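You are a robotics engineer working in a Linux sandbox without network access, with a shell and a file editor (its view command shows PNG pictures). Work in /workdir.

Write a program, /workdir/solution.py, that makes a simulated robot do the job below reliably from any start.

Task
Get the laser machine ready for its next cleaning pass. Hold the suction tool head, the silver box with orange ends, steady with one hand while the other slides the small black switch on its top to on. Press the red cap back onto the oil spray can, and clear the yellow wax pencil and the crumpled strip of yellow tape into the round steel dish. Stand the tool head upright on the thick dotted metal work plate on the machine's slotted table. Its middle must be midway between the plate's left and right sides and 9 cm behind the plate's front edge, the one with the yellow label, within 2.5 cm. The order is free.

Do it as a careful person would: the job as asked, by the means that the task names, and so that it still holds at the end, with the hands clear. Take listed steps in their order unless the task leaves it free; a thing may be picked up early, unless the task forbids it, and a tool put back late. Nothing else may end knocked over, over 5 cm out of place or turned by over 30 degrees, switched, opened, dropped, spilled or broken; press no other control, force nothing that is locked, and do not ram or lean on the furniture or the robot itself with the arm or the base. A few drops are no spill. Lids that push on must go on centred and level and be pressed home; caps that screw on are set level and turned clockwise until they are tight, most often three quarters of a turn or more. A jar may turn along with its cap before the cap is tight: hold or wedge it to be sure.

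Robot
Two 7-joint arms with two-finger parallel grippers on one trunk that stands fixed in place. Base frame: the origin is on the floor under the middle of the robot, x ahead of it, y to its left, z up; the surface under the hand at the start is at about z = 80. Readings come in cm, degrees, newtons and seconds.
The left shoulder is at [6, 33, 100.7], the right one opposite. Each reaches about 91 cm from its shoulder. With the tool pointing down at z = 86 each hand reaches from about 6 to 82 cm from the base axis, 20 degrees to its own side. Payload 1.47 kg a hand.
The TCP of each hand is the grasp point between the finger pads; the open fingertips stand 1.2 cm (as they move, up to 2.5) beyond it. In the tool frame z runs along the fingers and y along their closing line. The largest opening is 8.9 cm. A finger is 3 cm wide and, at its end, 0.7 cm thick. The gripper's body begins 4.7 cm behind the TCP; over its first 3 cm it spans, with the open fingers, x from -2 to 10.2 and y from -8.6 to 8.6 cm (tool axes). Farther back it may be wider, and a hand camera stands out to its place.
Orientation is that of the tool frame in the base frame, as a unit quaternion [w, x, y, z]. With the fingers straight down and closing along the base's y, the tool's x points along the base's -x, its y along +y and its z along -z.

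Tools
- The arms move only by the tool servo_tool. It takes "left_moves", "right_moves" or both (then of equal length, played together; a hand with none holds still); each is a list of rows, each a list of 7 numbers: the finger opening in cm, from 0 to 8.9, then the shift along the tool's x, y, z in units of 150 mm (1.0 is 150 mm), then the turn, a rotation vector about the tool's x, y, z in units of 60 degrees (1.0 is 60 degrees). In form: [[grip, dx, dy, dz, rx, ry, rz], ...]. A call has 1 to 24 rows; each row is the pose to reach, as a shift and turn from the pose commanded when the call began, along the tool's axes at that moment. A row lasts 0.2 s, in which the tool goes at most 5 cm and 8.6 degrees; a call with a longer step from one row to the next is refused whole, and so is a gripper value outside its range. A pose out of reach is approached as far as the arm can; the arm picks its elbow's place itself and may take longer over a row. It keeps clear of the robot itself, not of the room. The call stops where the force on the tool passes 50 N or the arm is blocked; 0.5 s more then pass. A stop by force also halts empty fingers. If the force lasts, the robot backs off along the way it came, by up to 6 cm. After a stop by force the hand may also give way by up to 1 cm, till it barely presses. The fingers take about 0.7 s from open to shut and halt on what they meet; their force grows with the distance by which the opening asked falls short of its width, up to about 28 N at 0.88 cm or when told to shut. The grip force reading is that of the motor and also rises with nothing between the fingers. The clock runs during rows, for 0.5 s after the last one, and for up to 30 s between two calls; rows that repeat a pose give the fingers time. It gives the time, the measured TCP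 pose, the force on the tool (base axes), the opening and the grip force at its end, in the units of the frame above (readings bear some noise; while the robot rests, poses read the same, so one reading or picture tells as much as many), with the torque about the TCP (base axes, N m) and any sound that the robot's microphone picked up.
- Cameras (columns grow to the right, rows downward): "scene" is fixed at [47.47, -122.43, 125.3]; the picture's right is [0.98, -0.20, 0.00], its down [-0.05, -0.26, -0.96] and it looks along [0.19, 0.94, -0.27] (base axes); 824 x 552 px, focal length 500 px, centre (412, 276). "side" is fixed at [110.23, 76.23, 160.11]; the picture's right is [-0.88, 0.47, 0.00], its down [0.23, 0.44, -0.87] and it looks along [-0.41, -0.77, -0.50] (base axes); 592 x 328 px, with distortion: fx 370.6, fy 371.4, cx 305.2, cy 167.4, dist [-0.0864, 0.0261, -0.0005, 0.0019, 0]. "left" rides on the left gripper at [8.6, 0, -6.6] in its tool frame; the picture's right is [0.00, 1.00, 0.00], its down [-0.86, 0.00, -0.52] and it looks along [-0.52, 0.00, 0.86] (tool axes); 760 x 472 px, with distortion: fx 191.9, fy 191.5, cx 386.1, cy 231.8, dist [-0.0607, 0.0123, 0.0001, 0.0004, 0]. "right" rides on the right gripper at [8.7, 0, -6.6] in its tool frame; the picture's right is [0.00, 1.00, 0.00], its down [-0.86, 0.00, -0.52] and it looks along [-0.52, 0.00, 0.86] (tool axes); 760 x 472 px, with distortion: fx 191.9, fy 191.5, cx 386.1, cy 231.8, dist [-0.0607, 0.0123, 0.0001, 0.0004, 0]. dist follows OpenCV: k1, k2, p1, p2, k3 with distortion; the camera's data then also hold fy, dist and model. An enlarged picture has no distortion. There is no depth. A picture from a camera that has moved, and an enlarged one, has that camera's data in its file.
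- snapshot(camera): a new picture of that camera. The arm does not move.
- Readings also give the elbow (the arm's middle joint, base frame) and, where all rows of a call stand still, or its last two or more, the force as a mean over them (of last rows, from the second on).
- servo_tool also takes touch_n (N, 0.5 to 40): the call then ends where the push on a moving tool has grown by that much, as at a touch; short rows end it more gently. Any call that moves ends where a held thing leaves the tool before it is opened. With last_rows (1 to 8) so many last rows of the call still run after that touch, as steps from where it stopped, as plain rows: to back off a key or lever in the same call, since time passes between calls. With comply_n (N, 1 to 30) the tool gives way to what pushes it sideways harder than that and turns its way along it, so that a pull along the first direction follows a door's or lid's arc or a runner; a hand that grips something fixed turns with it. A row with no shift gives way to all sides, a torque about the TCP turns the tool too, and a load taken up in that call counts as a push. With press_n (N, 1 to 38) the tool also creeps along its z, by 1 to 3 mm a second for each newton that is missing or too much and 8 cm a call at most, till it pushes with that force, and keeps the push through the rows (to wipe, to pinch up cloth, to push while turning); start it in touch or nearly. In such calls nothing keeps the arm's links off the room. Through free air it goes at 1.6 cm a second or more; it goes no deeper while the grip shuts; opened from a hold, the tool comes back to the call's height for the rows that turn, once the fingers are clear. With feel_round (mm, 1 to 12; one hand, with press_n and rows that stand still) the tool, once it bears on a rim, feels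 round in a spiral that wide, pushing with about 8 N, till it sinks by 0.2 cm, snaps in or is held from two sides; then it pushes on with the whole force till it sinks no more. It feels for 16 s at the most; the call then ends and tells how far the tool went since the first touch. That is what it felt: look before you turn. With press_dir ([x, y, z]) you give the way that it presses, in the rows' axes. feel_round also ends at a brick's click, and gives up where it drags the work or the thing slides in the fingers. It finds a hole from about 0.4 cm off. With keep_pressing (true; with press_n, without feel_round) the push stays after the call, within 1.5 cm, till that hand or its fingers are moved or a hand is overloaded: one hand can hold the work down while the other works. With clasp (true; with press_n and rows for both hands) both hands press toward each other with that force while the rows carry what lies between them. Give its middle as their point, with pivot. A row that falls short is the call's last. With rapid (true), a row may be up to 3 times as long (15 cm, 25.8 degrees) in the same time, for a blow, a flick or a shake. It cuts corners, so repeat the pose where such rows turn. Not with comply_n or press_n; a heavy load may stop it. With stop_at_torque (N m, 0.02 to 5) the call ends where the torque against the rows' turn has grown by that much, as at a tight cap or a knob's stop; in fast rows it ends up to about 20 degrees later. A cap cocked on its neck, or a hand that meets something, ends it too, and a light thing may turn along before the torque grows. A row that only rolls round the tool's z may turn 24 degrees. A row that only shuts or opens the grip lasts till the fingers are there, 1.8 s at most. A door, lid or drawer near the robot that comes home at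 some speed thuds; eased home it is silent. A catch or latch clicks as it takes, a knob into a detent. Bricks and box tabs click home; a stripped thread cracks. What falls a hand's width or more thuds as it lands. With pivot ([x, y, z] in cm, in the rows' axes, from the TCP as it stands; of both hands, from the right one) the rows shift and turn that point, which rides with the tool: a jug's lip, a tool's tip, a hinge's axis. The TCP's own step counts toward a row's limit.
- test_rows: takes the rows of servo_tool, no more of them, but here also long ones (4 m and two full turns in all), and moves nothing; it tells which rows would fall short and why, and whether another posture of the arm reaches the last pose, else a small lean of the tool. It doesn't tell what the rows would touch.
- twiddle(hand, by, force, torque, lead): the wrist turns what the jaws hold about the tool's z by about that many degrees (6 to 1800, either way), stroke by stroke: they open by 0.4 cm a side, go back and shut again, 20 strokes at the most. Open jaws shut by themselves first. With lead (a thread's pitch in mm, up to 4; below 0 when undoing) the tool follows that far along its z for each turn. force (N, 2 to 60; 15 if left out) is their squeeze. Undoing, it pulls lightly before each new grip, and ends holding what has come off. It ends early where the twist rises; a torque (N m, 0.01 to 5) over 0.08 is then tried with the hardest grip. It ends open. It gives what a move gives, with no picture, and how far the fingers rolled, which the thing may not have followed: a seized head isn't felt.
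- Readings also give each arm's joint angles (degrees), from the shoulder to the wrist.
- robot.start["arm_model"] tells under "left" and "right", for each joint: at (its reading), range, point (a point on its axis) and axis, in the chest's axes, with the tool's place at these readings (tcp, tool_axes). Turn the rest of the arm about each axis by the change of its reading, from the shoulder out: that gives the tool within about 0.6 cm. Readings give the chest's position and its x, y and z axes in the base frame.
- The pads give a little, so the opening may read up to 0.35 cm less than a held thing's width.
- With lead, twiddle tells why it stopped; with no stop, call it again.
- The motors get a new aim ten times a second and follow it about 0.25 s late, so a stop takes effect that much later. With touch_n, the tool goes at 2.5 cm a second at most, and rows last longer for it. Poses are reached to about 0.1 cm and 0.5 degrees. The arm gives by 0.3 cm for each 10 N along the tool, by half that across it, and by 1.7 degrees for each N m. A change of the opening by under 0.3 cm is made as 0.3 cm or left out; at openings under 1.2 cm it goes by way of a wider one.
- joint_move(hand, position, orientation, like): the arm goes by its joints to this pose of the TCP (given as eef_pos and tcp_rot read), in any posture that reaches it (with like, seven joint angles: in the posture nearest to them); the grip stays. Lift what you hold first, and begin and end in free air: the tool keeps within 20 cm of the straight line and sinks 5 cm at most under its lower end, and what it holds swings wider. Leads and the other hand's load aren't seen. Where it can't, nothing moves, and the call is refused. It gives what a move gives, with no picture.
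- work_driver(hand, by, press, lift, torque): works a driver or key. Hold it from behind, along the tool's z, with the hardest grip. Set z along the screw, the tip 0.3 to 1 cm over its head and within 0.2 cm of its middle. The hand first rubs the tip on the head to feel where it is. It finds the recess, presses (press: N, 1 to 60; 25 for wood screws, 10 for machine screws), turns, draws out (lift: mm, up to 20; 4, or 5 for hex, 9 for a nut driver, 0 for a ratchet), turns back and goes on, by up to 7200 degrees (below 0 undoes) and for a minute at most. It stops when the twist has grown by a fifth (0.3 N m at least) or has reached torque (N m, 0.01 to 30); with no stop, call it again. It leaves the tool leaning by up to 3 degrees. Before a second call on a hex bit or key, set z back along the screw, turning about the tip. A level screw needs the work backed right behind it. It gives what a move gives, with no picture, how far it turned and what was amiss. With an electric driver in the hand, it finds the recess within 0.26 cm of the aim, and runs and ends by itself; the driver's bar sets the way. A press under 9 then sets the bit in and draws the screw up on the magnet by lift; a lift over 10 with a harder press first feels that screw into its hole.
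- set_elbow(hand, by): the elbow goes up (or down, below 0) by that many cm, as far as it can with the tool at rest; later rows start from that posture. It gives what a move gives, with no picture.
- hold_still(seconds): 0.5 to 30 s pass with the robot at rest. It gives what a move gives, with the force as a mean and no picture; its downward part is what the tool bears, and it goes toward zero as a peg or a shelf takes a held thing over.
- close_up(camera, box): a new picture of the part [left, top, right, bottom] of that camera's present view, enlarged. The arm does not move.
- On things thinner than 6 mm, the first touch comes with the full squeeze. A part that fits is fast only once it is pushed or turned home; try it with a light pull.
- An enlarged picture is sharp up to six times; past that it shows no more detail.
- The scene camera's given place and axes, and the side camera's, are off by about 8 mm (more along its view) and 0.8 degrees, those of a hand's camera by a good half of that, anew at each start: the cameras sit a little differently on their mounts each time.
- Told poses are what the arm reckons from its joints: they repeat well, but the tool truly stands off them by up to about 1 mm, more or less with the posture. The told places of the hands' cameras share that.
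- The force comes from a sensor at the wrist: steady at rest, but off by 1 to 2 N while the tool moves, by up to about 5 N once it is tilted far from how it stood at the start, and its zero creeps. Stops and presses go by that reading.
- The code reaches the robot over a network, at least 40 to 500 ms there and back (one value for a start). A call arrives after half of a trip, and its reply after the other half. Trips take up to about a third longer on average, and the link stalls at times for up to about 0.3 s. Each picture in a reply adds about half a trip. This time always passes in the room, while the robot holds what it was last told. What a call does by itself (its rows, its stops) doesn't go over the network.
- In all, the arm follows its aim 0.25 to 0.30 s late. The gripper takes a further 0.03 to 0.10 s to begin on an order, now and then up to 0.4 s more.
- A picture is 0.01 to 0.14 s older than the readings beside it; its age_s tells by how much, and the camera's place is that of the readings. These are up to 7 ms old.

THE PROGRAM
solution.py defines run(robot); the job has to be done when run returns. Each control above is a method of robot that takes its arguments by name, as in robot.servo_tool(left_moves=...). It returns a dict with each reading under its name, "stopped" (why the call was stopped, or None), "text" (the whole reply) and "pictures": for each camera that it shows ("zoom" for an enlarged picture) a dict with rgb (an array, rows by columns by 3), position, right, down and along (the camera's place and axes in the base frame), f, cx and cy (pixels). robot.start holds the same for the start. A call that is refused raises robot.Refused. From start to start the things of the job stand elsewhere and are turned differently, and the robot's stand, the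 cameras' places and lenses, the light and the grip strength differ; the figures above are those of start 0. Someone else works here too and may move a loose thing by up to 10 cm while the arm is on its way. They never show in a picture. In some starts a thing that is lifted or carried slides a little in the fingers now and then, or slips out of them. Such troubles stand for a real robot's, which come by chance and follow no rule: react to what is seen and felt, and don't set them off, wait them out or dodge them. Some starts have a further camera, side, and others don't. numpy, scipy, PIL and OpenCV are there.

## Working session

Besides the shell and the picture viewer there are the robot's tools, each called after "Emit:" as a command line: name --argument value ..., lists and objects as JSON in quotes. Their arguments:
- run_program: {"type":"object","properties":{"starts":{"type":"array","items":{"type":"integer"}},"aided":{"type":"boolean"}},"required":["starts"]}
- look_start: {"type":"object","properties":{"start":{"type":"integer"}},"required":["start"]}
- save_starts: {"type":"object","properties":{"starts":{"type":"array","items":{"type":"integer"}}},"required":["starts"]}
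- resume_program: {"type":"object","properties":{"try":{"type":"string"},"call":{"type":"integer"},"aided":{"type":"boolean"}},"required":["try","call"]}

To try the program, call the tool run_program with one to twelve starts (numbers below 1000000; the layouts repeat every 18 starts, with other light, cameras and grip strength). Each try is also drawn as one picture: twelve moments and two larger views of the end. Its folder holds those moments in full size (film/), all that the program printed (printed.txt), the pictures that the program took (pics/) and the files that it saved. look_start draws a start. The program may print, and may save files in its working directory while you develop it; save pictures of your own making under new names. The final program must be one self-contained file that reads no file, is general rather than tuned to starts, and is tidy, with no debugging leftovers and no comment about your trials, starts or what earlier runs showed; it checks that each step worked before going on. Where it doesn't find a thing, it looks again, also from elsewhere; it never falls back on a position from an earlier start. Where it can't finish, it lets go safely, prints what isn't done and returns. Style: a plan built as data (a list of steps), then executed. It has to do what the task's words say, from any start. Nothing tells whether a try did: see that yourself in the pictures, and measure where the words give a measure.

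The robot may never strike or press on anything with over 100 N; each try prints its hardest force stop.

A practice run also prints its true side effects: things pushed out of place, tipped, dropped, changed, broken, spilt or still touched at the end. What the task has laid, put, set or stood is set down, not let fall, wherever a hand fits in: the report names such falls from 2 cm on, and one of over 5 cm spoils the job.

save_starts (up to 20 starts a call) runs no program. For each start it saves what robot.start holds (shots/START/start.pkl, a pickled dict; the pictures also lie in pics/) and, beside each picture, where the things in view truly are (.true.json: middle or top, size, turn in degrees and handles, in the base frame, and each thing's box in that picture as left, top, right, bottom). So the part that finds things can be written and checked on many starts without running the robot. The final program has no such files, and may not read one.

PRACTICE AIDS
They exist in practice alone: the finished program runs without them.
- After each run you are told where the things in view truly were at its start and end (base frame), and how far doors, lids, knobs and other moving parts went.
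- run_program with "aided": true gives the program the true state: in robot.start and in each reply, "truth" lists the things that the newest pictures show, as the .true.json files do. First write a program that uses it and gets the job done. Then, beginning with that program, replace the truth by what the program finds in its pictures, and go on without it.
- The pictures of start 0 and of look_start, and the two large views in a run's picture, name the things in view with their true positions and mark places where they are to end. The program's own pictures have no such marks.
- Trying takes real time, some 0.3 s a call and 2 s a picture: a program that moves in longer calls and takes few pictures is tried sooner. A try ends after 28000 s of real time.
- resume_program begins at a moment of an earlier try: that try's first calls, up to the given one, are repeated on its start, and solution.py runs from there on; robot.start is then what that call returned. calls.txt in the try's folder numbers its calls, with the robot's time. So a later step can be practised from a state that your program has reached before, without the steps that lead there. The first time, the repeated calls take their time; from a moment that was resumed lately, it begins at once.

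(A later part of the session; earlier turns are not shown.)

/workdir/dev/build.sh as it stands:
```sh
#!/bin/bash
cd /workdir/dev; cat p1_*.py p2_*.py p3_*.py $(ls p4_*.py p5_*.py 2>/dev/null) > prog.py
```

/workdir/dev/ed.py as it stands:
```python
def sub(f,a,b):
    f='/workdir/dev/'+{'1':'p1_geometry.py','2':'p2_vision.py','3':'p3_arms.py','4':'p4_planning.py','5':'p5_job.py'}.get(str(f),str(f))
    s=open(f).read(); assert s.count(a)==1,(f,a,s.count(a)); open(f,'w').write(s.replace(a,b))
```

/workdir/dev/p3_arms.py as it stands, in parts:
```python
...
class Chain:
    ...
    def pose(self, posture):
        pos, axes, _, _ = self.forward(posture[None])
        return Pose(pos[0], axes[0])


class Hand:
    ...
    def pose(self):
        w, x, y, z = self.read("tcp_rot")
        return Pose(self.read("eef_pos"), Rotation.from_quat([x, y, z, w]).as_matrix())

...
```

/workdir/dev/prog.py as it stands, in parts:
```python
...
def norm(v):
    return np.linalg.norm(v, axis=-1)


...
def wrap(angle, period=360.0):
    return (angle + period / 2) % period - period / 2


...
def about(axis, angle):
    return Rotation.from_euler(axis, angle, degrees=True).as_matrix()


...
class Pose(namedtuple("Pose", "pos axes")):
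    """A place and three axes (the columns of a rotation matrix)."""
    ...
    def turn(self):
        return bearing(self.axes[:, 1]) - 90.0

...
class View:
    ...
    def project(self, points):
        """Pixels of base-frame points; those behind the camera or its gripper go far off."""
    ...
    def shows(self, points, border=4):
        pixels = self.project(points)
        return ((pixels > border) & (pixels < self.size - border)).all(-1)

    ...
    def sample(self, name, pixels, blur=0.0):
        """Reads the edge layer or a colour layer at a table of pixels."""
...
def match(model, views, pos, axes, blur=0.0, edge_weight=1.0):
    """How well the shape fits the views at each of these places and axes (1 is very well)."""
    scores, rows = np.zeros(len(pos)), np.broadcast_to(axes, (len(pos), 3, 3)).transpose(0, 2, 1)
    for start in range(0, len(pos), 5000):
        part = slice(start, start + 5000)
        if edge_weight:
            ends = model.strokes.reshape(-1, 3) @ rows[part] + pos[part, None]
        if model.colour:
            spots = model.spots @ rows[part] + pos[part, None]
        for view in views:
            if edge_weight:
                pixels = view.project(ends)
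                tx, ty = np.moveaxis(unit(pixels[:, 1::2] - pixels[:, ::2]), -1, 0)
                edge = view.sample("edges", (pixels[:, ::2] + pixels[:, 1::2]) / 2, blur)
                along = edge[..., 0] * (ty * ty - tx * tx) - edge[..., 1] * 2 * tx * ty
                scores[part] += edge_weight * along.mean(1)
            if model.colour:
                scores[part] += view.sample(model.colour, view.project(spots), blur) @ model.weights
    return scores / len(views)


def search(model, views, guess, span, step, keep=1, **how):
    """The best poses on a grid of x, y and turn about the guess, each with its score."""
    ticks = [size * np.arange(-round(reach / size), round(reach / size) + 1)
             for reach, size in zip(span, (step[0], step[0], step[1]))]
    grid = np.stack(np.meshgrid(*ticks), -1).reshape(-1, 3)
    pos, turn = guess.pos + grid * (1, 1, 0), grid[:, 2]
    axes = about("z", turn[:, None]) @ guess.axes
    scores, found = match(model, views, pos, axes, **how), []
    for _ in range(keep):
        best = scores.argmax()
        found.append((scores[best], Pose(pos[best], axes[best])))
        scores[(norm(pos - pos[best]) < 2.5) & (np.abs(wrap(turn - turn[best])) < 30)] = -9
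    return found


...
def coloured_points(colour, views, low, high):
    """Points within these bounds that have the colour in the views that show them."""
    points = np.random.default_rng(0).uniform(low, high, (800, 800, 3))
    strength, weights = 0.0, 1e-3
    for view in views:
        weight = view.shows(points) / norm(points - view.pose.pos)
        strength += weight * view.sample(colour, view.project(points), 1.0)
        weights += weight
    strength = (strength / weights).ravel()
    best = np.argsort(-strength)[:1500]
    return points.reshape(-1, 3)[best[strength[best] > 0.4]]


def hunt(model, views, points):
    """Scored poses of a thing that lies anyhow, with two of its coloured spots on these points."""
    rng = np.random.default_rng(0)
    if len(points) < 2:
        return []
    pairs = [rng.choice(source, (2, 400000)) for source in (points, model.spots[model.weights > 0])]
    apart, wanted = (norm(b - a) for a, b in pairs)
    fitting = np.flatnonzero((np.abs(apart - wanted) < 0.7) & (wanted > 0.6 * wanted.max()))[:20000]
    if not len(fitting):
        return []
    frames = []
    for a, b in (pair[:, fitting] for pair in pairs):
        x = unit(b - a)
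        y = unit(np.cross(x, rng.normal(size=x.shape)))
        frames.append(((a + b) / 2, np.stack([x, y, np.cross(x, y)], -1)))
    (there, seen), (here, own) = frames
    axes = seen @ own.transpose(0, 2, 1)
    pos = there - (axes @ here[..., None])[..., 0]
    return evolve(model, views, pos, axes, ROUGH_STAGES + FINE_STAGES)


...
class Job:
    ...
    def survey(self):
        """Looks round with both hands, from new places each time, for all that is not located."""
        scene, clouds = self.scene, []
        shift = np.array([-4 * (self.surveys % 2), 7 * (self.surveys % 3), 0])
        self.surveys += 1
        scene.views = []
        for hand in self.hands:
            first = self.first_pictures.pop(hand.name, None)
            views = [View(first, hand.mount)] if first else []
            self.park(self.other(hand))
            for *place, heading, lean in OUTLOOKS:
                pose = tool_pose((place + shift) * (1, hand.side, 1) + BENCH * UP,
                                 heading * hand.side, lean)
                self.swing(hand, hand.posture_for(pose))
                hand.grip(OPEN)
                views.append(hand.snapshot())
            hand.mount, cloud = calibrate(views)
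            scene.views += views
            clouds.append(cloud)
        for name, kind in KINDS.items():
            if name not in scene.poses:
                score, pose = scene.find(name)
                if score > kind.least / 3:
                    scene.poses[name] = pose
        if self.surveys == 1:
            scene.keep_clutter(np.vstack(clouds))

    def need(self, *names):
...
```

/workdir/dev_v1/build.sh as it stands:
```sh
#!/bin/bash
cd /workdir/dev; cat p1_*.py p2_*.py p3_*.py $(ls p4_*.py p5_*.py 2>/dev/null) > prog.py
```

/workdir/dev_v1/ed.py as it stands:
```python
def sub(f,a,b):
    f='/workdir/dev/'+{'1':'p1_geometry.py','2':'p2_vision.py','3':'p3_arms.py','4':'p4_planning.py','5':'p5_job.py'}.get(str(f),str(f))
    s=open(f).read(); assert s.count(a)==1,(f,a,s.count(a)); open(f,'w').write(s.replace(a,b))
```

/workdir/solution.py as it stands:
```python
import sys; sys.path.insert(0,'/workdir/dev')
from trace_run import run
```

Emit:
run_program --starts '[16,17,18,19,20,21,22,23]' --aided true

```text
start 16: the program ran to its end; ended at 269 s after 165 calls; force stops 0; side effects: none; picture: runs/021_start16/film.png
truly, at the start (base frame, cm): suction tool head middle [47.9, -26.6, 89.7], turned -90.0 degrees; tool head switch middle [47.7, -34.4, 92.8], slid to 0.0 (shut 0.0, open 0.9); penetrating oil can middle [43.2, 13.8, 88.1], turned -112.0 degrees; wax pencil middle [28.5, -39.5, 80.4], turned -108.0 degrees; steel parts dish middle [31.3, -5.0, 82.1], turned 48.0 degrees; crumpled tape middle [36.5, -46.8, 80.2], turned -83.0 degrees; metal work plate middle [103.6, -28.2, 92.0], turned -90.0 degrees
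truly, at the end (base frame, cm): suction tool head middle [90.0, -31.4, 103.5], turned -92.0 degrees; tool head switch middle [89.4, -40.0, 106.6], slid to 0.9 (shut 0.0, open 0.9); penetrating oil can middle [43.2, 13.8, 88.1], turned -111.0 degrees; wax pencil middle [31.3, -5.1, 81.8], turned -131.0 degrees; steel parts dish middle [31.3, -5.0, 82.1], turned 48.0 degrees; crumpled tape middle [31.3, -5.0, 82.3], turned -81.0 degrees; metal work plate middle [103.6, -28.2, 92.0], turned -90.0 degrees; start key middle [52.8, 55.0, 88.1], slid to -0.0 (shut 0.0, open 0.4); stop key middle [52.8, 48.5, 88.1], slid to -0.0 (shut 0.0, open 0.4)
truly, parts that move: tool head switch slides from 0 (shut) to 9 (open) mm: 0 at the start, 0 to 9 on the way, 9 at the end; load key slides from 0 (shut) to 4 (open) mm: -0 at the start, -0 to -0 on the way, -0 at the end; chuck turn key slides from 0 (shut) to 4 (open) mm: -0 at the start, -0 to -0 on the way, -0 at the end; head up key slides from 0 (shut) to 4 (open) mm: -0 at the start, -0 to -0 on the way, -0 at the end; park key slides from 0 (shut) to 4 (open) mm: -0 at the start, -0 to -0 on the way, -0 at the end; power dial turns from 0 (shut) to 120 (open) degrees: 60 at the start, 60 to 60 on the way, 60 at the end; head down key slides from 0 (shut) to 4 (open) mm: -0 at the start, -0 to -0 on the way, -0 at the end; emergency stop slides from 0 (shut) to 7 (open) mm: 0 at the start, 0 to 0 on the way, 0 at the end
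All done.

start 17: the program did not end by itself; ended at 42 s after 27 calls; force stops 0; side effects: none; picture: runs/021_start17/film.png
truly, at the start (base frame, cm): suction tool head middle [46.6, -29.6, 89.7], turned -90.0 degrees; tool head switch middle [46.4, -37.4, 92.8], slid to 0.0 (shut 0.0, open 0.9); penetrating oil can middle [39.0, 24.5, 88.1], turned -116.0 degrees; wax pencil middle [26.4, -27.5, 80.4], turned -131.0 degrees; steel parts dish middle [33.2, -2.4, 82.1], turned 93.0 degrees; crumpled tape middle [37.8, -39.1, 80.2], turned 70.0 degrees; metal work plate middle [98.6, -23.2, 92.0], turned -90.0 degrees; sooty test piece middle [51.5, 6.4, 80.4], turned -102.0 degrees; lid middle [27.0, 21.4, 82.3], turned -90.0 degrees; rusty test piece middle [55.0, 14.4, 80.4], turned -82.0 degrees
truly, at the end (base frame, cm): suction tool head middle [46.6, -29.6, 89.7], turned -90.0 degrees; tool head switch middle [46.4, -37.4, 92.8], slid to 0.0 (shut 0.0, open 0.9); penetrating oil can middle [39.0, 24.5, 88.1], turned -116.0 degrees; wax pencil middle [26.4, -27.5, 80.4], turned -131.0 degrees; steel parts dish middle [33.2, -2.4, 82.1], turned 93.0 degrees; crumpled tape middle [37.8, -39.1, 80.2], turned 70.0 degrees; metal work plate middle [98.6, -23.2, 92.0], turned -90.0 degrees; start key middle [47.8, 60.0, 88.1], slid to -0.0 (shut 0.0, open 0.4); stop key middle [47.8, 53.5, 88.1], slid to -0.0 (shut 0.0, open 0.4); park key middle [47.8, 43.5, 88.1], slid to -0.0 (shut 0.0, open 0.4); head right key middle [52.4, 57.1, 88.1], slid to -0.0 (shut 0.0, open 0.4); head left key middle [52.4, 61.4, 88.1], slid to -0.0 (shut 0.0, open 0.4); table out key middle [52.4, 52.8, 88.1], slid to -0.0 (shut 0.0, open 0.4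); table in key middle [52.4, 48.5, 88.1], slid to -0.0 (shut 0.0, open 0.4); load key middle [47.8, 37.0, 88.1], slid to -0.0 (shut 0.0, open 0.4); head down key middle [52.4, 44.2, 88.1], slid to -0.0 (shut 0.0, open 0.4)
truly, parts that move: tool head switch slides from 0 (shut) to 9 (open) mm: 0 at the start, 0 to 0 on the way, 0 at the end; load key slides from 0 (shut) to 4 (open) mm: -0 at the start, -0 to -0 on the way, -0 at the end; chuck turn key slides from 0 (shut) to 4 (open) mm: -0 at the start, -0 to -0 on the way, -0 at the end; head up key slides from 0 (shut) to 4 (open) mm: -0 at the start, -0 to -0 on the way, -0 at the end; power dial turns from 0 (shut) to 120 (open) degrees: 60 at the start, 60 to 60 on the way, 60 at the end; emergency stop slides from 0 (shut) to 7 (open) mm: 0 at the start, 0 to 0 on the way, 0 at the end; park key slides from 0 (shut) to 4 (open) mm: -0 at the start, -0 to -0 on the way, -0 at the end; head down key slides from 0 (shut) to 4 (open) mm: -0 at the start, -0 to -0 on the way, -0 at the end

start 18: the program ran to its end; ended at 267 s after 166 calls; force stops 0; side effects: none; picture: runs/021_start18/film.png
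truly, at the start (base frame, cm): suction tool head middle [54.4, -26.8, 89.7], turned -90.0 degrees; tool head switch middle [54.2, -34.6, 92.8], slid to 0.0 (shut 0.0, open 0.9); penetrating oil can middle [48.9, 21.1, 88.1], turned 148.0 degrees; wax pencil middle [29.7, -37.8, 80.4], turned 118.0 degrees; steel parts dish middle [28.0, -4.2, 82.1], turned -8.0 degrees; crumpled tape middle [36.1, -50.3, 80.2], turned 176.0 degrees; metal work plate middle [103.6, -28.2, 92.0], turned -90.0 degrees; lid middle [32.0, 14.2, 82.3], turned -90.0 degrees
truly, at the end (base frame, cm): suction tool head middle [89.5, -31.1, 103.5], turned -92.0 degrees; tool head switch middle [89.0, -39.8, 106.6], slid to 0.9 (shut 0.0, open 0.9); penetrating oil can middle [49.1, 21.1, 88.1], turned 148.0 degrees; wax pencil middle [28.1, -4.0, 81.8], turned 110.0 degrees; steel parts dish middle [28.0, -4.2, 82.1], turned -8.0 degrees; crumpled tape middle [28.0, -4.0, 82.3], turned 159.0 degrees; metal work plate middle [103.6, -28.2, 92.0], turned -90.0 degrees; start key middle [52.8, 55.0, 88.1], slid to -0.0 (shut 0.0, open 0.4); stop key middle [52.8, 48.5, 88.1], slid to -0.0 (shut 0.0, open 0.4); head left key middle [57.4, 56.4, 88.1], slid to -0.0 (shut 0.0, open 0.4)
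truly, parts that move: tool head switch slides from 0 (shut) to 9 (open) mm: 0 at the start, 0 to 9 on the way, 9 at the end; load key slides from 0 (shut) to 4 (open) mm: -0 at the start, -0 to -0 on the way, -0 at the end; chuck turn key slides from 0 (shut) to 4 (open) mm: -0 at the start, -0 to -0 on the way, -0 at the end; head up key slides from 0 (shut) to 4 (open) mm: -0 at the start, -0 to -0 on the way, -0 at the end; park key slides from 0 (shut) to 4 (open) mm: -0 at the start, -0 to -0 on the way, -0 at the end; power dial turns from 0 (shut) to 120 (open) degrees: 60 at the start, 60 to 60 on the way, 60 at the end; head down key slides from 0 (shut) to 4 (open) mm: -0 at the start, -0 to -0 on the way, -0 at the end; emergency stop slides from 0 (shut) to 7 (open) mm: 0 at the start, 0 to 0 on the way, 0 at the end
All done.

start 19: the program ran to its end; ended at 310 s after 166 calls; force stops 0; side effects: none; picture: runs/021_start19/film.png
truly, at the start (base frame, cm): suction tool head middle [49.4, -16.5, 89.7], turned -90.0 degrees; tool head switch middle [49.2, -24.3, 92.8], slid to 0.0 (shut 0.0, open 0.9); penetrating oil can middle [36.2, 28.0, 88.1], turned -139.0 degrees; wax pencil middle [36.6, -29.4, 80.4], turned -99.0 degrees; steel parts dish middle [31.8, -7.9, 82.1], turned 115.0 degrees; crumpled tape middle [42.8, -55.2, 80.2], turned 62.0 degrees; metal work plate middle [103.6, -23.2, 92.0], turned -90.0 degrees; lid middle [32.0, 18.3, 82.3], turned -90.0 degrees
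truly, at the end (base frame, cm): suction tool head middle [89.9, -26.2, 103.5], turned -92.0 degrees; tool head switch middle [89.3, -34.9, 106.6], slid to 0.9 (shut 0.0, open 0.9); penetrating oil can middle [36.3, 28.0, 88.1], turned -139.0 degrees; wax pencil middle [31.6, -7.9, 81.8], turned -90.0 degrees; steel parts dish middle [31.8, -8.0, 82.1], turned 115.0 degrees; crumpled tape middle [31.7, -8.0, 82.3], turned 61.0 degrees; metal work plate middle [103.6, -23.2, 92.0], turned -90.0 degrees; lid middle [36.3, 28.0, 95.3], turned -92.0 degrees; stop key middle [52.8, 53.5, 88.1], slid to -0.0 (shut 0.0, open 0.4); park key middle [52.8, 43.5, 88.1], slid to -0.0 (shut 0.0, open 0.4)
truly, parts that move: tool head switch slides from 0 (shut) to 9 (open) mm: 0 at the start, 0 to 9 on the way, 9 at the end; load key slides from 0 (shut) to 4 (open) mm: -0 at the start, -0 to -0 on the way, -0 at the end; chuck turn key slides from 0 (shut) to 4 (open) mm: -0 at the start, -0 to -0 on the way, -0 at the end; head up key slides from 0 (shut) to 4 (open) mm: -0 at the start, -0 to -0 on the way, -0 at the end; power dial turns from 0 (shut) to 120 (open) degrees: 60 at the start, 60 to 60 on the way, 60 at the end; park key slides from 0 (shut) to 4 (open) mm: -0 at the start, -0 to -0 on the way, -0 at the end; head down key slides from 0 (shut) to 4 (open) mm: -0 at the start, -0 to -0 on the way, -0 at the end; emergency stop slides from 0 (shut) to 7 (open) mm: 0 at the start, 0 to 0 on the way, 0 at the end
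All done.

start 20: the program ran to its end; ended at 335 s after 171 calls; force stops 0; side effects: none; picture: runs/021_start20/film.png
truly, at the start (base frame, cm): suction tool head middle [55.0, -6.9, 89.7], turned -90.0 degrees; tool head switch middle [54.7, -14.7, 92.8], slid to 0.0 (shut 0.0, open 0.9); penetrating oil can middle [42.0, 22.4, 88.1], turned -178.0 degrees; wax pencil middle [38.8, -7.9, 80.4], turned 89.0 degrees; steel parts dish middle [32.7, 7.7, 82.1], turned 24.0 degrees; crumpled tape middle [26.9, -39.1, 80.2], turned 42.0 degrees; metal work plate middle [103.7, -28.2, 92.0], turned -90.0 degrees; load key middle [52.8, 32.0, 88.1], slid to -0.0 (shut 0.0, open 0.4); lid middle [32.0, 27.5, 82.3], turned -90.0 degrees; chuck turn key middle [57.4, 30.6, 88.1], slid to -0.0 (shut 0.0, open 0.4)
truly, at the end (base frame, cm): suction tool head middle [90.0, -31.4, 103.5], turned -92.0 degrees; tool head switch middle [89.4, -40.0, 106.6], slid to 0.9 (shut 0.0, open 0.9); penetrating oil can middle [42.0, 22.4, 88.1], turned -178.0 degrees; wax pencil middle [32.7, 7.7, 81.8], turned 90.0 degrees; steel parts dish middle [32.7, 7.7, 82.1], turned 24.0 degrees; crumpled tape middle [32.8, 7.6, 82.3], turned 100.0 degrees; metal work plate middle [103.6, -28.2, 92.0], turned -90.0 degrees; start key middle [52.8, 55.0, 88.1], slid to -0.0 (shut 0.0, open 0.4); stop key middle [52.8, 48.5, 88.1], slid to -0.0 (shut 0.0, open 0.4); head left key middle [57.4, 56.4, 88.1], slid to -0.0 (shut 0.0, open 0.4)
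truly, parts that move: tool head switch slides from 0 (shut) to 9 (open) mm: 0 at the start, 0 to 9 on the way, 9 at the end; load key slides from 0 (shut) to 4 (open) mm: -0 at the start, -0 to -0 on the way, -0 at the end; chuck turn key slides from 0 (shut) to 4 (open) mm: -0 at the start, -0 to -0 on the way, -0 at the end; head up key slides from 0 (shut) to 4 (open) mm: -0 at the start, -0 to -0 on the way, -0 at the end; park key slides from 0 (shut) to 4 (open) mm: -0 at the start, -0 to -0 on the way, -0 at the end; power dial turns from 0 (shut) to 120 (open) degrees: 60 at the start, 60 to 60 on the way, 60 at the end; head down key slides from 0 (shut) to 4 (open) mm: -0 at the start, -0 to -0 on the way, -0 at the end; emergency stop slides from 0 (shut) to 7 (open) mm: 0 at the start, 0 to 0 on the way, 0 at the end
All done.

start 21: the program did not end by itself; ended at 71 s after 31 calls; force stops 0; side effects: none; picture: runs/021_start21/film.png
truly, at the start (base frame, cm): suction tool head middle [62.3, 2.6, 89.7], turned -90.0 degrees; tool head switch middle [62.0, -5.2, 92.8], slid to 0.0 (shut 0.0, open 0.9); penetrating oil can middle [37.6, 30.9, 88.1], turned -113.0 degrees; wax pencil middle [40.8, -10.5, 80.4], turned 160.0 degrees; steel parts dish middle [37.1, 6.0, 82.1], turned -157.0 degrees; crumpled tape middle [18.1, -20.6, 80.2], turned -85.0 degrees; metal work plate middle [98.6, -23.2, 92.0], turned -90.0 degrees; load key middle [47.8, 37.0, 88.1], slid to -0.0 (shut 0.0, open 0.4); chuck turn key middle [52.4, 35.6, 88.1], slid to -0.0 (shut 0.0, open 0.4); lid middle [27.0, 32.5, 82.3], turned -90.0 degrees; sooty test piece middle [51.5, 17.5, 80.4], turned -102.0 degrees; head up key middle [52.4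, 39.9, 88.1], slid to -0.0 (shut 0.0, open 0.4); park key middle [47.8, 43.5, 88.1], slid to -0.0 (shut 0.0, open 0.4); power dial middle [57.9, 37.5, 88.3], turned to 60.0 degrees (shut 0.0, open 120.0); rusty test piece middle [55.0, 25.5, 80.4], turned -82.0 degrees
truly, at the end (base frame, cm): suction tool head middle [62.3, 2.6, 89.7], turned -90.0 degrees; tool head switch middle [62.0, -5.2, 92.8], slid to 0.0 (shut 0.0, open 0.9); penetrating oil can middle [37.6, 30.9, 88.1], turned -113.0 degrees; wax pencil middle [40.8, -10.5, 80.4], turned 160.0 degrees; steel parts dish middle [37.1, 6.0, 82.1], turned -157.0 degrees; crumpled tape middle [18.1, -20.6, 80.2], turned -85.0 degrees; metal work plate middle [98.6, -23.2, 92.0], turned -90.0 degrees; sooty test piece middle [51.5, 17.5, 80.4], turned -102.0 degrees; rusty test piece middle [55.0, 25.5, 80.4], turned -82.0 degrees; chuck turn key middle [52.4, 35.6, 88.1], slid to -0.0 (shut 0.0, open 0.4); emergency stop middle [64.2, 36.7, 90.0], slid to 0.0 (shut 0.0, open 0.7); power dial middle [57.9, 37.5, 88.3], turned to 60.0 degrees (shut 0.0, open 120.0); load key middle [47.8, 37.0, 88.1], slid to -0.0 (shut 0.0, open 0.4); head up key middle [52.4, 39.9, 88.1], slid to -0.0 (shut 0.0, open 0.4); park key middle [47.8, 43.5, 88.1], slid to -0.0 (shut 0.0, open 0.4); head down key middle [52.4, 44.2, 88.1], slid to -0.0 (shut 0.0, open 0.4)
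truly, parts that move: tool head switch slides from 0 (shut) to 9 (open) mm: 0 at the start, 0 to 0 on the way, 0 at the end; load key slides from 0 (shut) to 4 (open) mm: -0 at the start, -0 to -0 on the way, -0 at the end; chuck turn key slides from 0 (shut) to 4 (open) mm: -0 at the start, -0 to -0 on the way, -0 at the end; head up key slides from 0 (shut) to 4 (open) mm: -0 at the start, -0 to -0 on the way, -0 at the end; park key slides from 0 (shut) to 4 (open) mm: -0 at the start, -0 to -0 on the way, -0 at the end; power dial turns from 0 (shut) to 120 (open) degrees: 60 at the start, 60 to 60 on the way, 60 at the end; emergency stop slides from 0 (shut) to 7 (open) mm: 0 at the start, 0 to 0 on the way, 0 at the end; head down key slides from 0 (shut) to 4 (open) mm: -0 at the start, -0 to -0 on the way, -0 at the end

start 22: the program ran to its end; ended at 270 s after 167 calls; force stops 0; side effects: none; picture: runs/021_start22/film.png
truly, at the start (base frame, cm): suction tool head middle [48.8, -22.1, 89.7], turned -90.0 degrees; tool head switch middle [48.6, -29.9, 92.8], slid to 0.0 (shut 0.0, open 0.9); penetrating oil can middle [47.4, 9.1, 88.1], turned -165.0 degrees; wax pencil middle [32.7, -17.0, 80.4], turned 93.0 degrees; steel parts dish middle [29.7, 2.8, 82.1], turned 109.0 degrees; crumpled tape middle [34.4, -43.3, 80.2], turned 70.0 degrees; metal work plate middle [103.6, -23.2, 92.0], turned -90.0 degrees; lid middle [32.0, 18.0, 82.3], turned -90.0 degrees; sooty test piece middle [56.5, 3.0, 80.4], turned -102.0 degrees
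truly, at the end (base frame, cm): suction tool head middle [89.9, -26.4, 103.5], turned -93.0 degrees; tool head switch middle [89.2, -35.1, 106.6], slid to 0.9 (shut 0.0, open 0.9); penetrating oil can middle [47.5, 9.0, 88.1], turned -165.0 degrees; wax pencil middle [29.7, 2.8, 81.8], turned 90.0 degrees; steel parts dish middle [29.7, 2.8, 82.1], turned 109.0 degrees; crumpled tape middle [29.9, 2.6, 82.3], turned 61.0 degrees; metal work plate middle [103.6, -23.2, 92.0], turned -90.0 degrees; park key middle [52.8, 43.5, 88.1], slid to -0.0 (shut 0.0, open 0.4); head right key middle [57.4, 57.1, 88.1], slid to -0.0 (shut 0.0, open 0.4)
truly, parts that move: tool head switch slides from 0 (shut) to 9 (open) mm: 0 at the start, 0 to 9 on the way, 9 at the end; load key slides from 0 (shut) to 4 (open) mm: -0 at the start, -0 to -0 on the way, -0 at the end; chuck turn key slides from 0 (shut) to 4 (open) mm: -0 at the start, -0 to -0 on the way, -0 at the end; head up key slides from 0 (shut) to 4 (open) mm: -0 at the start, -0 to -0 on the way, -0 at the end; power dial turns from 0 (shut) to 120 (open) degrees: 60 at the start, 60 to 60 on the way, 60 at the end; park key slides from 0 (shut) to 4 (open) mm: -0 at the start, -0 to -0 on the way, -0 at the end; head down key slides from 0 (shut) to 4 (open) mm: -0 at the start, -0 to -0 on the way, -0 at the end; emergency stop slides from 0 (shut) to 7 (open) mm: 0 at the start, 0 to 0 on the way, 0 at the end
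All done.

start 23: the program ran to its end; ended at 285 s after 169 calls; force stops 0; side effects: none; picture: runs/021_start23/film.png
truly, at the start (base frame, cm): suction tool head middle [60.5, -41.4, 89.7], turned -90.0 degrees; tool head switch middle [60.3, -49.2, 92.8], slid to 0.0 (shut 0.0, open 0.9); penetrating oil can middle [38.9, 18.1, 88.1], turned 50.0 degrees; wax pencil middle [17.6, -26.9, 80.4], turned -179.0 degrees; steel parts dish middle [33.3, -8.0, 82.1], turned -97.0 degrees; crumpled tape middle [42.7, -40.0, 80.2], turned 33.0 degrees; metal work plate middle [98.6, -28.2, 92.0], turned -90.0 degrees; lid middle [27.0, 17.2, 82.3], turned -90.0 degrees
truly, at the end (base frame, cm): suction tool head middle [84.7, -30.9, 103.5], turned -90.0 degrees; tool head switch middle [84.4, -39.6, 106.6], slid to 0.9 (shut 0.0, open 0.9); penetrating oil can middle [39.0, 18.0, 88.1], turned 50.0 degrees; wax pencil middle [33.3, -8.0, 81.8], turned -170.0 degrees; steel parts dish middle [33.2, -8.1, 82.1], turned -97.0 degrees; crumpled tape middle [33.2, -8.3, 82.3], turned 39.0 degrees; metal work plate middle [98.6, -28.2, 92.0], turned -90.0 degrees; start key middle [47.8, 55.0, 88.1], slid to -0.0 (shut 0.0, open 0.4); stop key middle [47.8, 48.5, 88.1], slid to -0.0 (shut 0.0, open 0.4); head left key middle [52.4, 56.4, 88.1], slid to -0.0 (shut 0.0, open 0.4); head right key middle [52.4, 52.1, 88.1], slid to -0.0 (shut 0.0, open 0.4); park key middle [47.8, 38.5, 88.1], slid to -0.0 (shut 0.0, open 0.4); table out key middle [52.4, 47.8, 88.1], slid to -0.0 (shut 0.0, open 0.4); table in key middle [52.4, 43.5, 88.1], slid to -0.0 (shut 0.0, open 0.4); head down key middle [52.4, 39.2, 88.1], slid to -0.0 (shut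 0.0, open 0.4)
truly, parts that move: tool head switch slides from 0 (shut) to 9 (open) mm: 0 at the start, 0 to 9 on the way, 9 at the end; load key slides from 0 (shut) to 4 (open) mm: -0 at the start, -0 to -0 on the way, -0 at the end; chuck turn key slides from 0 (shut) to 4 (open) mm: -0 at the start, -0 to -0 on the way, -0 at the end; head up key slides from 0 (shut) to 4 (open) mm: -0 at the start, -0 to -0 on the way, -0 at the end; power dial turns from 0 (shut) to 120 (open) degrees: 60 at the start, 60 to 60 on the way, 60 at the end; park key slides from 0 (shut) to 4 (open) mm: -0 at the start, -0 to -0 on the way, -0 at the end; emergency stop slides from 0 (shut) to 7 (open) mm: 0 at the start, 0 to 0 on the way, 0 at the end; head down key slides from 0 (shut) to 4 (open) mm: -0 at the start, -0 to -0 on the way, -0 at the end
All done.
```

```bash
cd /workdir && for s in 17 21; do ls -la runs/021_start$s; cat runs/021_start$s/printed.txt; tail -n 4 runs/021_start$s/log.txt | cut -c1-200; tail -n 2 runs/021_start$s/calls.txt; done; tail -qn1 runs/021*/log.txt | cut -c1-100; free -m; cat /sys/fs/cgroup/memory.max /sys/fs/cgroup/memory.peak /sys/fs/cgroup/memory.events 2>/dev/null
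```

```text
total 1328
drwxr-xr-x  4 agent agent    4096 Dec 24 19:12 .
drwxr-xr-x 41 agent agent    4096 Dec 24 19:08 ..
-rw-r--r--  1 agent agent     533 Jan  1  1970 calls.txt
drwxr-xr-x  2 agent agent    4096 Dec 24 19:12 film
-rw-r--r--  1 agent agent 1329404 Jan  1  1970 film.png
-rw-r--r--  1 agent agent    3266 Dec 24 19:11 log.txt
drwxr-xr-x  2 agent agent    4096 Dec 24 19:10 pics
-rw-r--r--  1 agent agent       0 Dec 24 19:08 printed.txt
-rw-r--r--  1 agent agent      72 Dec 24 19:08 solution.py
   > find dish 0.39 [33.27 -2.4  80.  ] 0.0
   > locate head n12 0.64 [ 46.67 -29.37  80.  ] -0.3
   > locate head n12 0.06 [67.97  2.33 94.  ] -102.4
   > settle whole n12 0.51 [ 46.59 -29.93  80.33] -0.2 tilt 1.9 z[-0.01  0.03  1.  ]
26 41.6 s joint_move
27 42.0 s snapshot
total 1300
drwxr-xr-x  4 agent agent    4096 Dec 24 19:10 .
drwxr-xr-x 41 agent agent    4096 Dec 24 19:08 ..
-rw-r--r--  1 agent agent     614 Jan  1  1970 calls.txt
drwxr-xr-x  2 agent agent    4096 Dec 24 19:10 film
-rw-r--r--  1 agent agent 1296862 Jan  1  1970 film.png
-rw-r--r--  1 agent agent    4357 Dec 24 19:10 log.txt
drwxr-xr-x  2 agent agent    4096 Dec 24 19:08 pics
-rw-r--r--  1 agent agent       0 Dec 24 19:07 printed.txt
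-rw-r--r--  1 agent agent      72 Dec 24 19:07 solution.py
#28 t68 joint l  p[ 48.98  46.79 109.65] F[ 0.  -0.3 -0.4] M[ 0.04 -0.03  0.03] w8.87 gf0.1 el[ -3.  31. 129.] q[-15 -28  -2 133  -2  44   1]  
#29 t70 joint l  p[ 54.33  11.69 111.03] F[-0.1  0.   0.5] M[-0.01  0.02  0.01] w8.87 gf0.0 el[  1.  35. 130.] q[ 22 -20   1 144   0  -5   0]  
#30 test left every row is in reach
   > begin left of 4 lean 60 [ 54.  12. 111.] [ 54.  12. 107.] [ 58.  10. 102.] [63.  8. 97.] hd -24
30 70.3 s test_rows
31 71.4 s servo_tool
real 504 cpu 67
   > settle whole n12 0.51 [ 46.59 -29.93  80.33] -0.2 tilt 1.9 z[-0.01  0.03  1.  ]
real 505 cpu 75
real 529 cpu 65
real 561 cpu 65
   > begin left of 4 lean 60 [ 54.  12. 111.] [ 54.  12. 107.] [ 58.  10. 102.] [63.  8. 97.] hd -24
real 494 cpu 65
real 506 cpu 64
               total        used        free      shared  buff/cache   available
Mem:            3984         351        3421          13         434        3632
Swap:              0           0           0
```

```bash
cd /workdir && cat > tmp/e.py <<'EOF'
import sys; sys.path.insert(0,'dev')
from ed import sub
sub(2,'''    for start in range(0, len(pos), 5000):
        part = slice(start, start + 5000)
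''','''    batch = 30000 // (len(model.spots) + 2 * len(model.strokes) * bool(edge_weight))
    for start in range(0, len(pos), batch):
        part = slice(start, start + batch)
''')
sub(2,'''    pos, turn = guess.pos + grid * (1, 1, 0), grid[:, 2]
    axes = about("z", turn[:, None]) @ guess.axes
    scores, found = match(model, views, pos, axes, **how), []
    for _ in range(keep):
        best = scores.argmax()
        found.append((scores[best], Pose(pos[best], axes[best])))
        scores[(norm(pos - pos[best]) < 2.5) & (np.abs(wrap(turn - turn[best])) < 30)] = -9
    return found
''','''    axes = about("z", turns[:, None]) @ guess.axes
    scores, found = np.array([match(model, views, pos, some, **how) for some in axes]), []
    for _ in range(keep):
        i, j = np.unravel_index(scores.argmax(), scores.shape)
        found.append((scores[i, j], Pose(pos[j], axes[i])))
        scores[np.ix_(np.abs(wrap(turns - turns[i])) < 30, norm(pos - pos[j]) < 2.5)] = -9
    return found
''')
sub(2,'''    ticks = [size * np.arange(-round(reach / size), round(reach / size) + 1)
             for reach, size in zip(span, (step[0], step[0], step[1]))]
    grid = np.stack(np.meshgrid(*ticks), -1).reshape(-1, 3)
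''','''    x, y, turns = (size * np.arange(-round(reach / size), round(reach / size) + 1)
                   for reach, size in zip(span, (step[0], step[0], step[1])))
    pos = guess.pos + np.stack(np.meshgrid(x, y, [0.0]), -1).reshape(-1, 3)
''')
sub(2,'''    points = np.random.default_rng(0).uniform(low, high, (800, 800, 3))
    strength, weights = 0.0, 1e-3
    for view in views:
        weight = view.shows(points) / norm(points - view.pose.pos)
        strength += weight * view.sample(colour, view.project(points), 1.0)
        weights += weight
    strength = (strength / weights).ravel()
    best = np.argsort(-strength)[:1500]
    return points.reshape(-1, 3)[best[strength[best] > 0.4]]
''','''    rng, found = np.random.default_rng(0), []
    for _ in range(16):
        points, strength, weights = rng.uniform(low, high, (200, 200, 3)), 0.0, 1e-3
        for view in views:
            weight = view.shows(points) / norm(points - view.pose.pos)
            strength += weight * view.sample(colour, view.project(points), 1.0)
            weights += weight
        strength = (strength / weights).ravel()
        best = np.argsort(-strength)[:100]
        found.append(points.reshape(-1, 3)[best[strength[best] > 0.4]])
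    return np.vstack(found)
''')
sub(2,'''    pairs = [rng.choice(source, (2, 400000)) for source in (points, model.spots[model.weights > 0])]
''','''    pairs = [rng.choice(source.astype(np.float32), (2, 400000))
             for source in (points, model.spots[model.weights > 0])]
''')
sub(2,'for a, b in (pair[:, fitting] for pair in pairs):','for a, b in (pair[:, fitting].astype(float) for pair in pairs):')
sub(5,'''                    scene.poses[name] = pose
        if self.surveys == 1:''','''                    scene.poses[name] = pose
            for view in scene.views:
                view.layers.clear()
        if self.surveys == 1:''')
EOF
python tmp/e.py && bash dev/build.sh && sed -i 's/sc.poses\[name\]=p; print/sc.poses[name]=p; [v.layers.clear() for v in sc.views]; print/' tmp/t8.py && python tmp/t8.py
```

```text
import (90, 90)
load (136, 102)
calib (301, 238) 1.5
plate 0.67 [ 80.33 -31.03  94.  ] (301, 235) 1.3
can 0.24 [43.23 13.73 80.  ] (301, 269) 4.3
dish 0.33 [31.27 -5.   80.  ] (301, 269) 3.2
head 0.61 [ 48.07 -26.5   80.  ] (351, 314) 14.7
cap 0.78 [32.  19.9 80. ] (360, 314) 4.4
first strip 0.82 [ 28.45 -39.61  80.4 ] (360, 351) 2.8
second strip 0.72 [ 36.46 -46.71  80.4 ] (360, 351) 2.8
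```

```bash
cd /workdir && cp dev/prog.py solution.py
```

```text
(no output)
```

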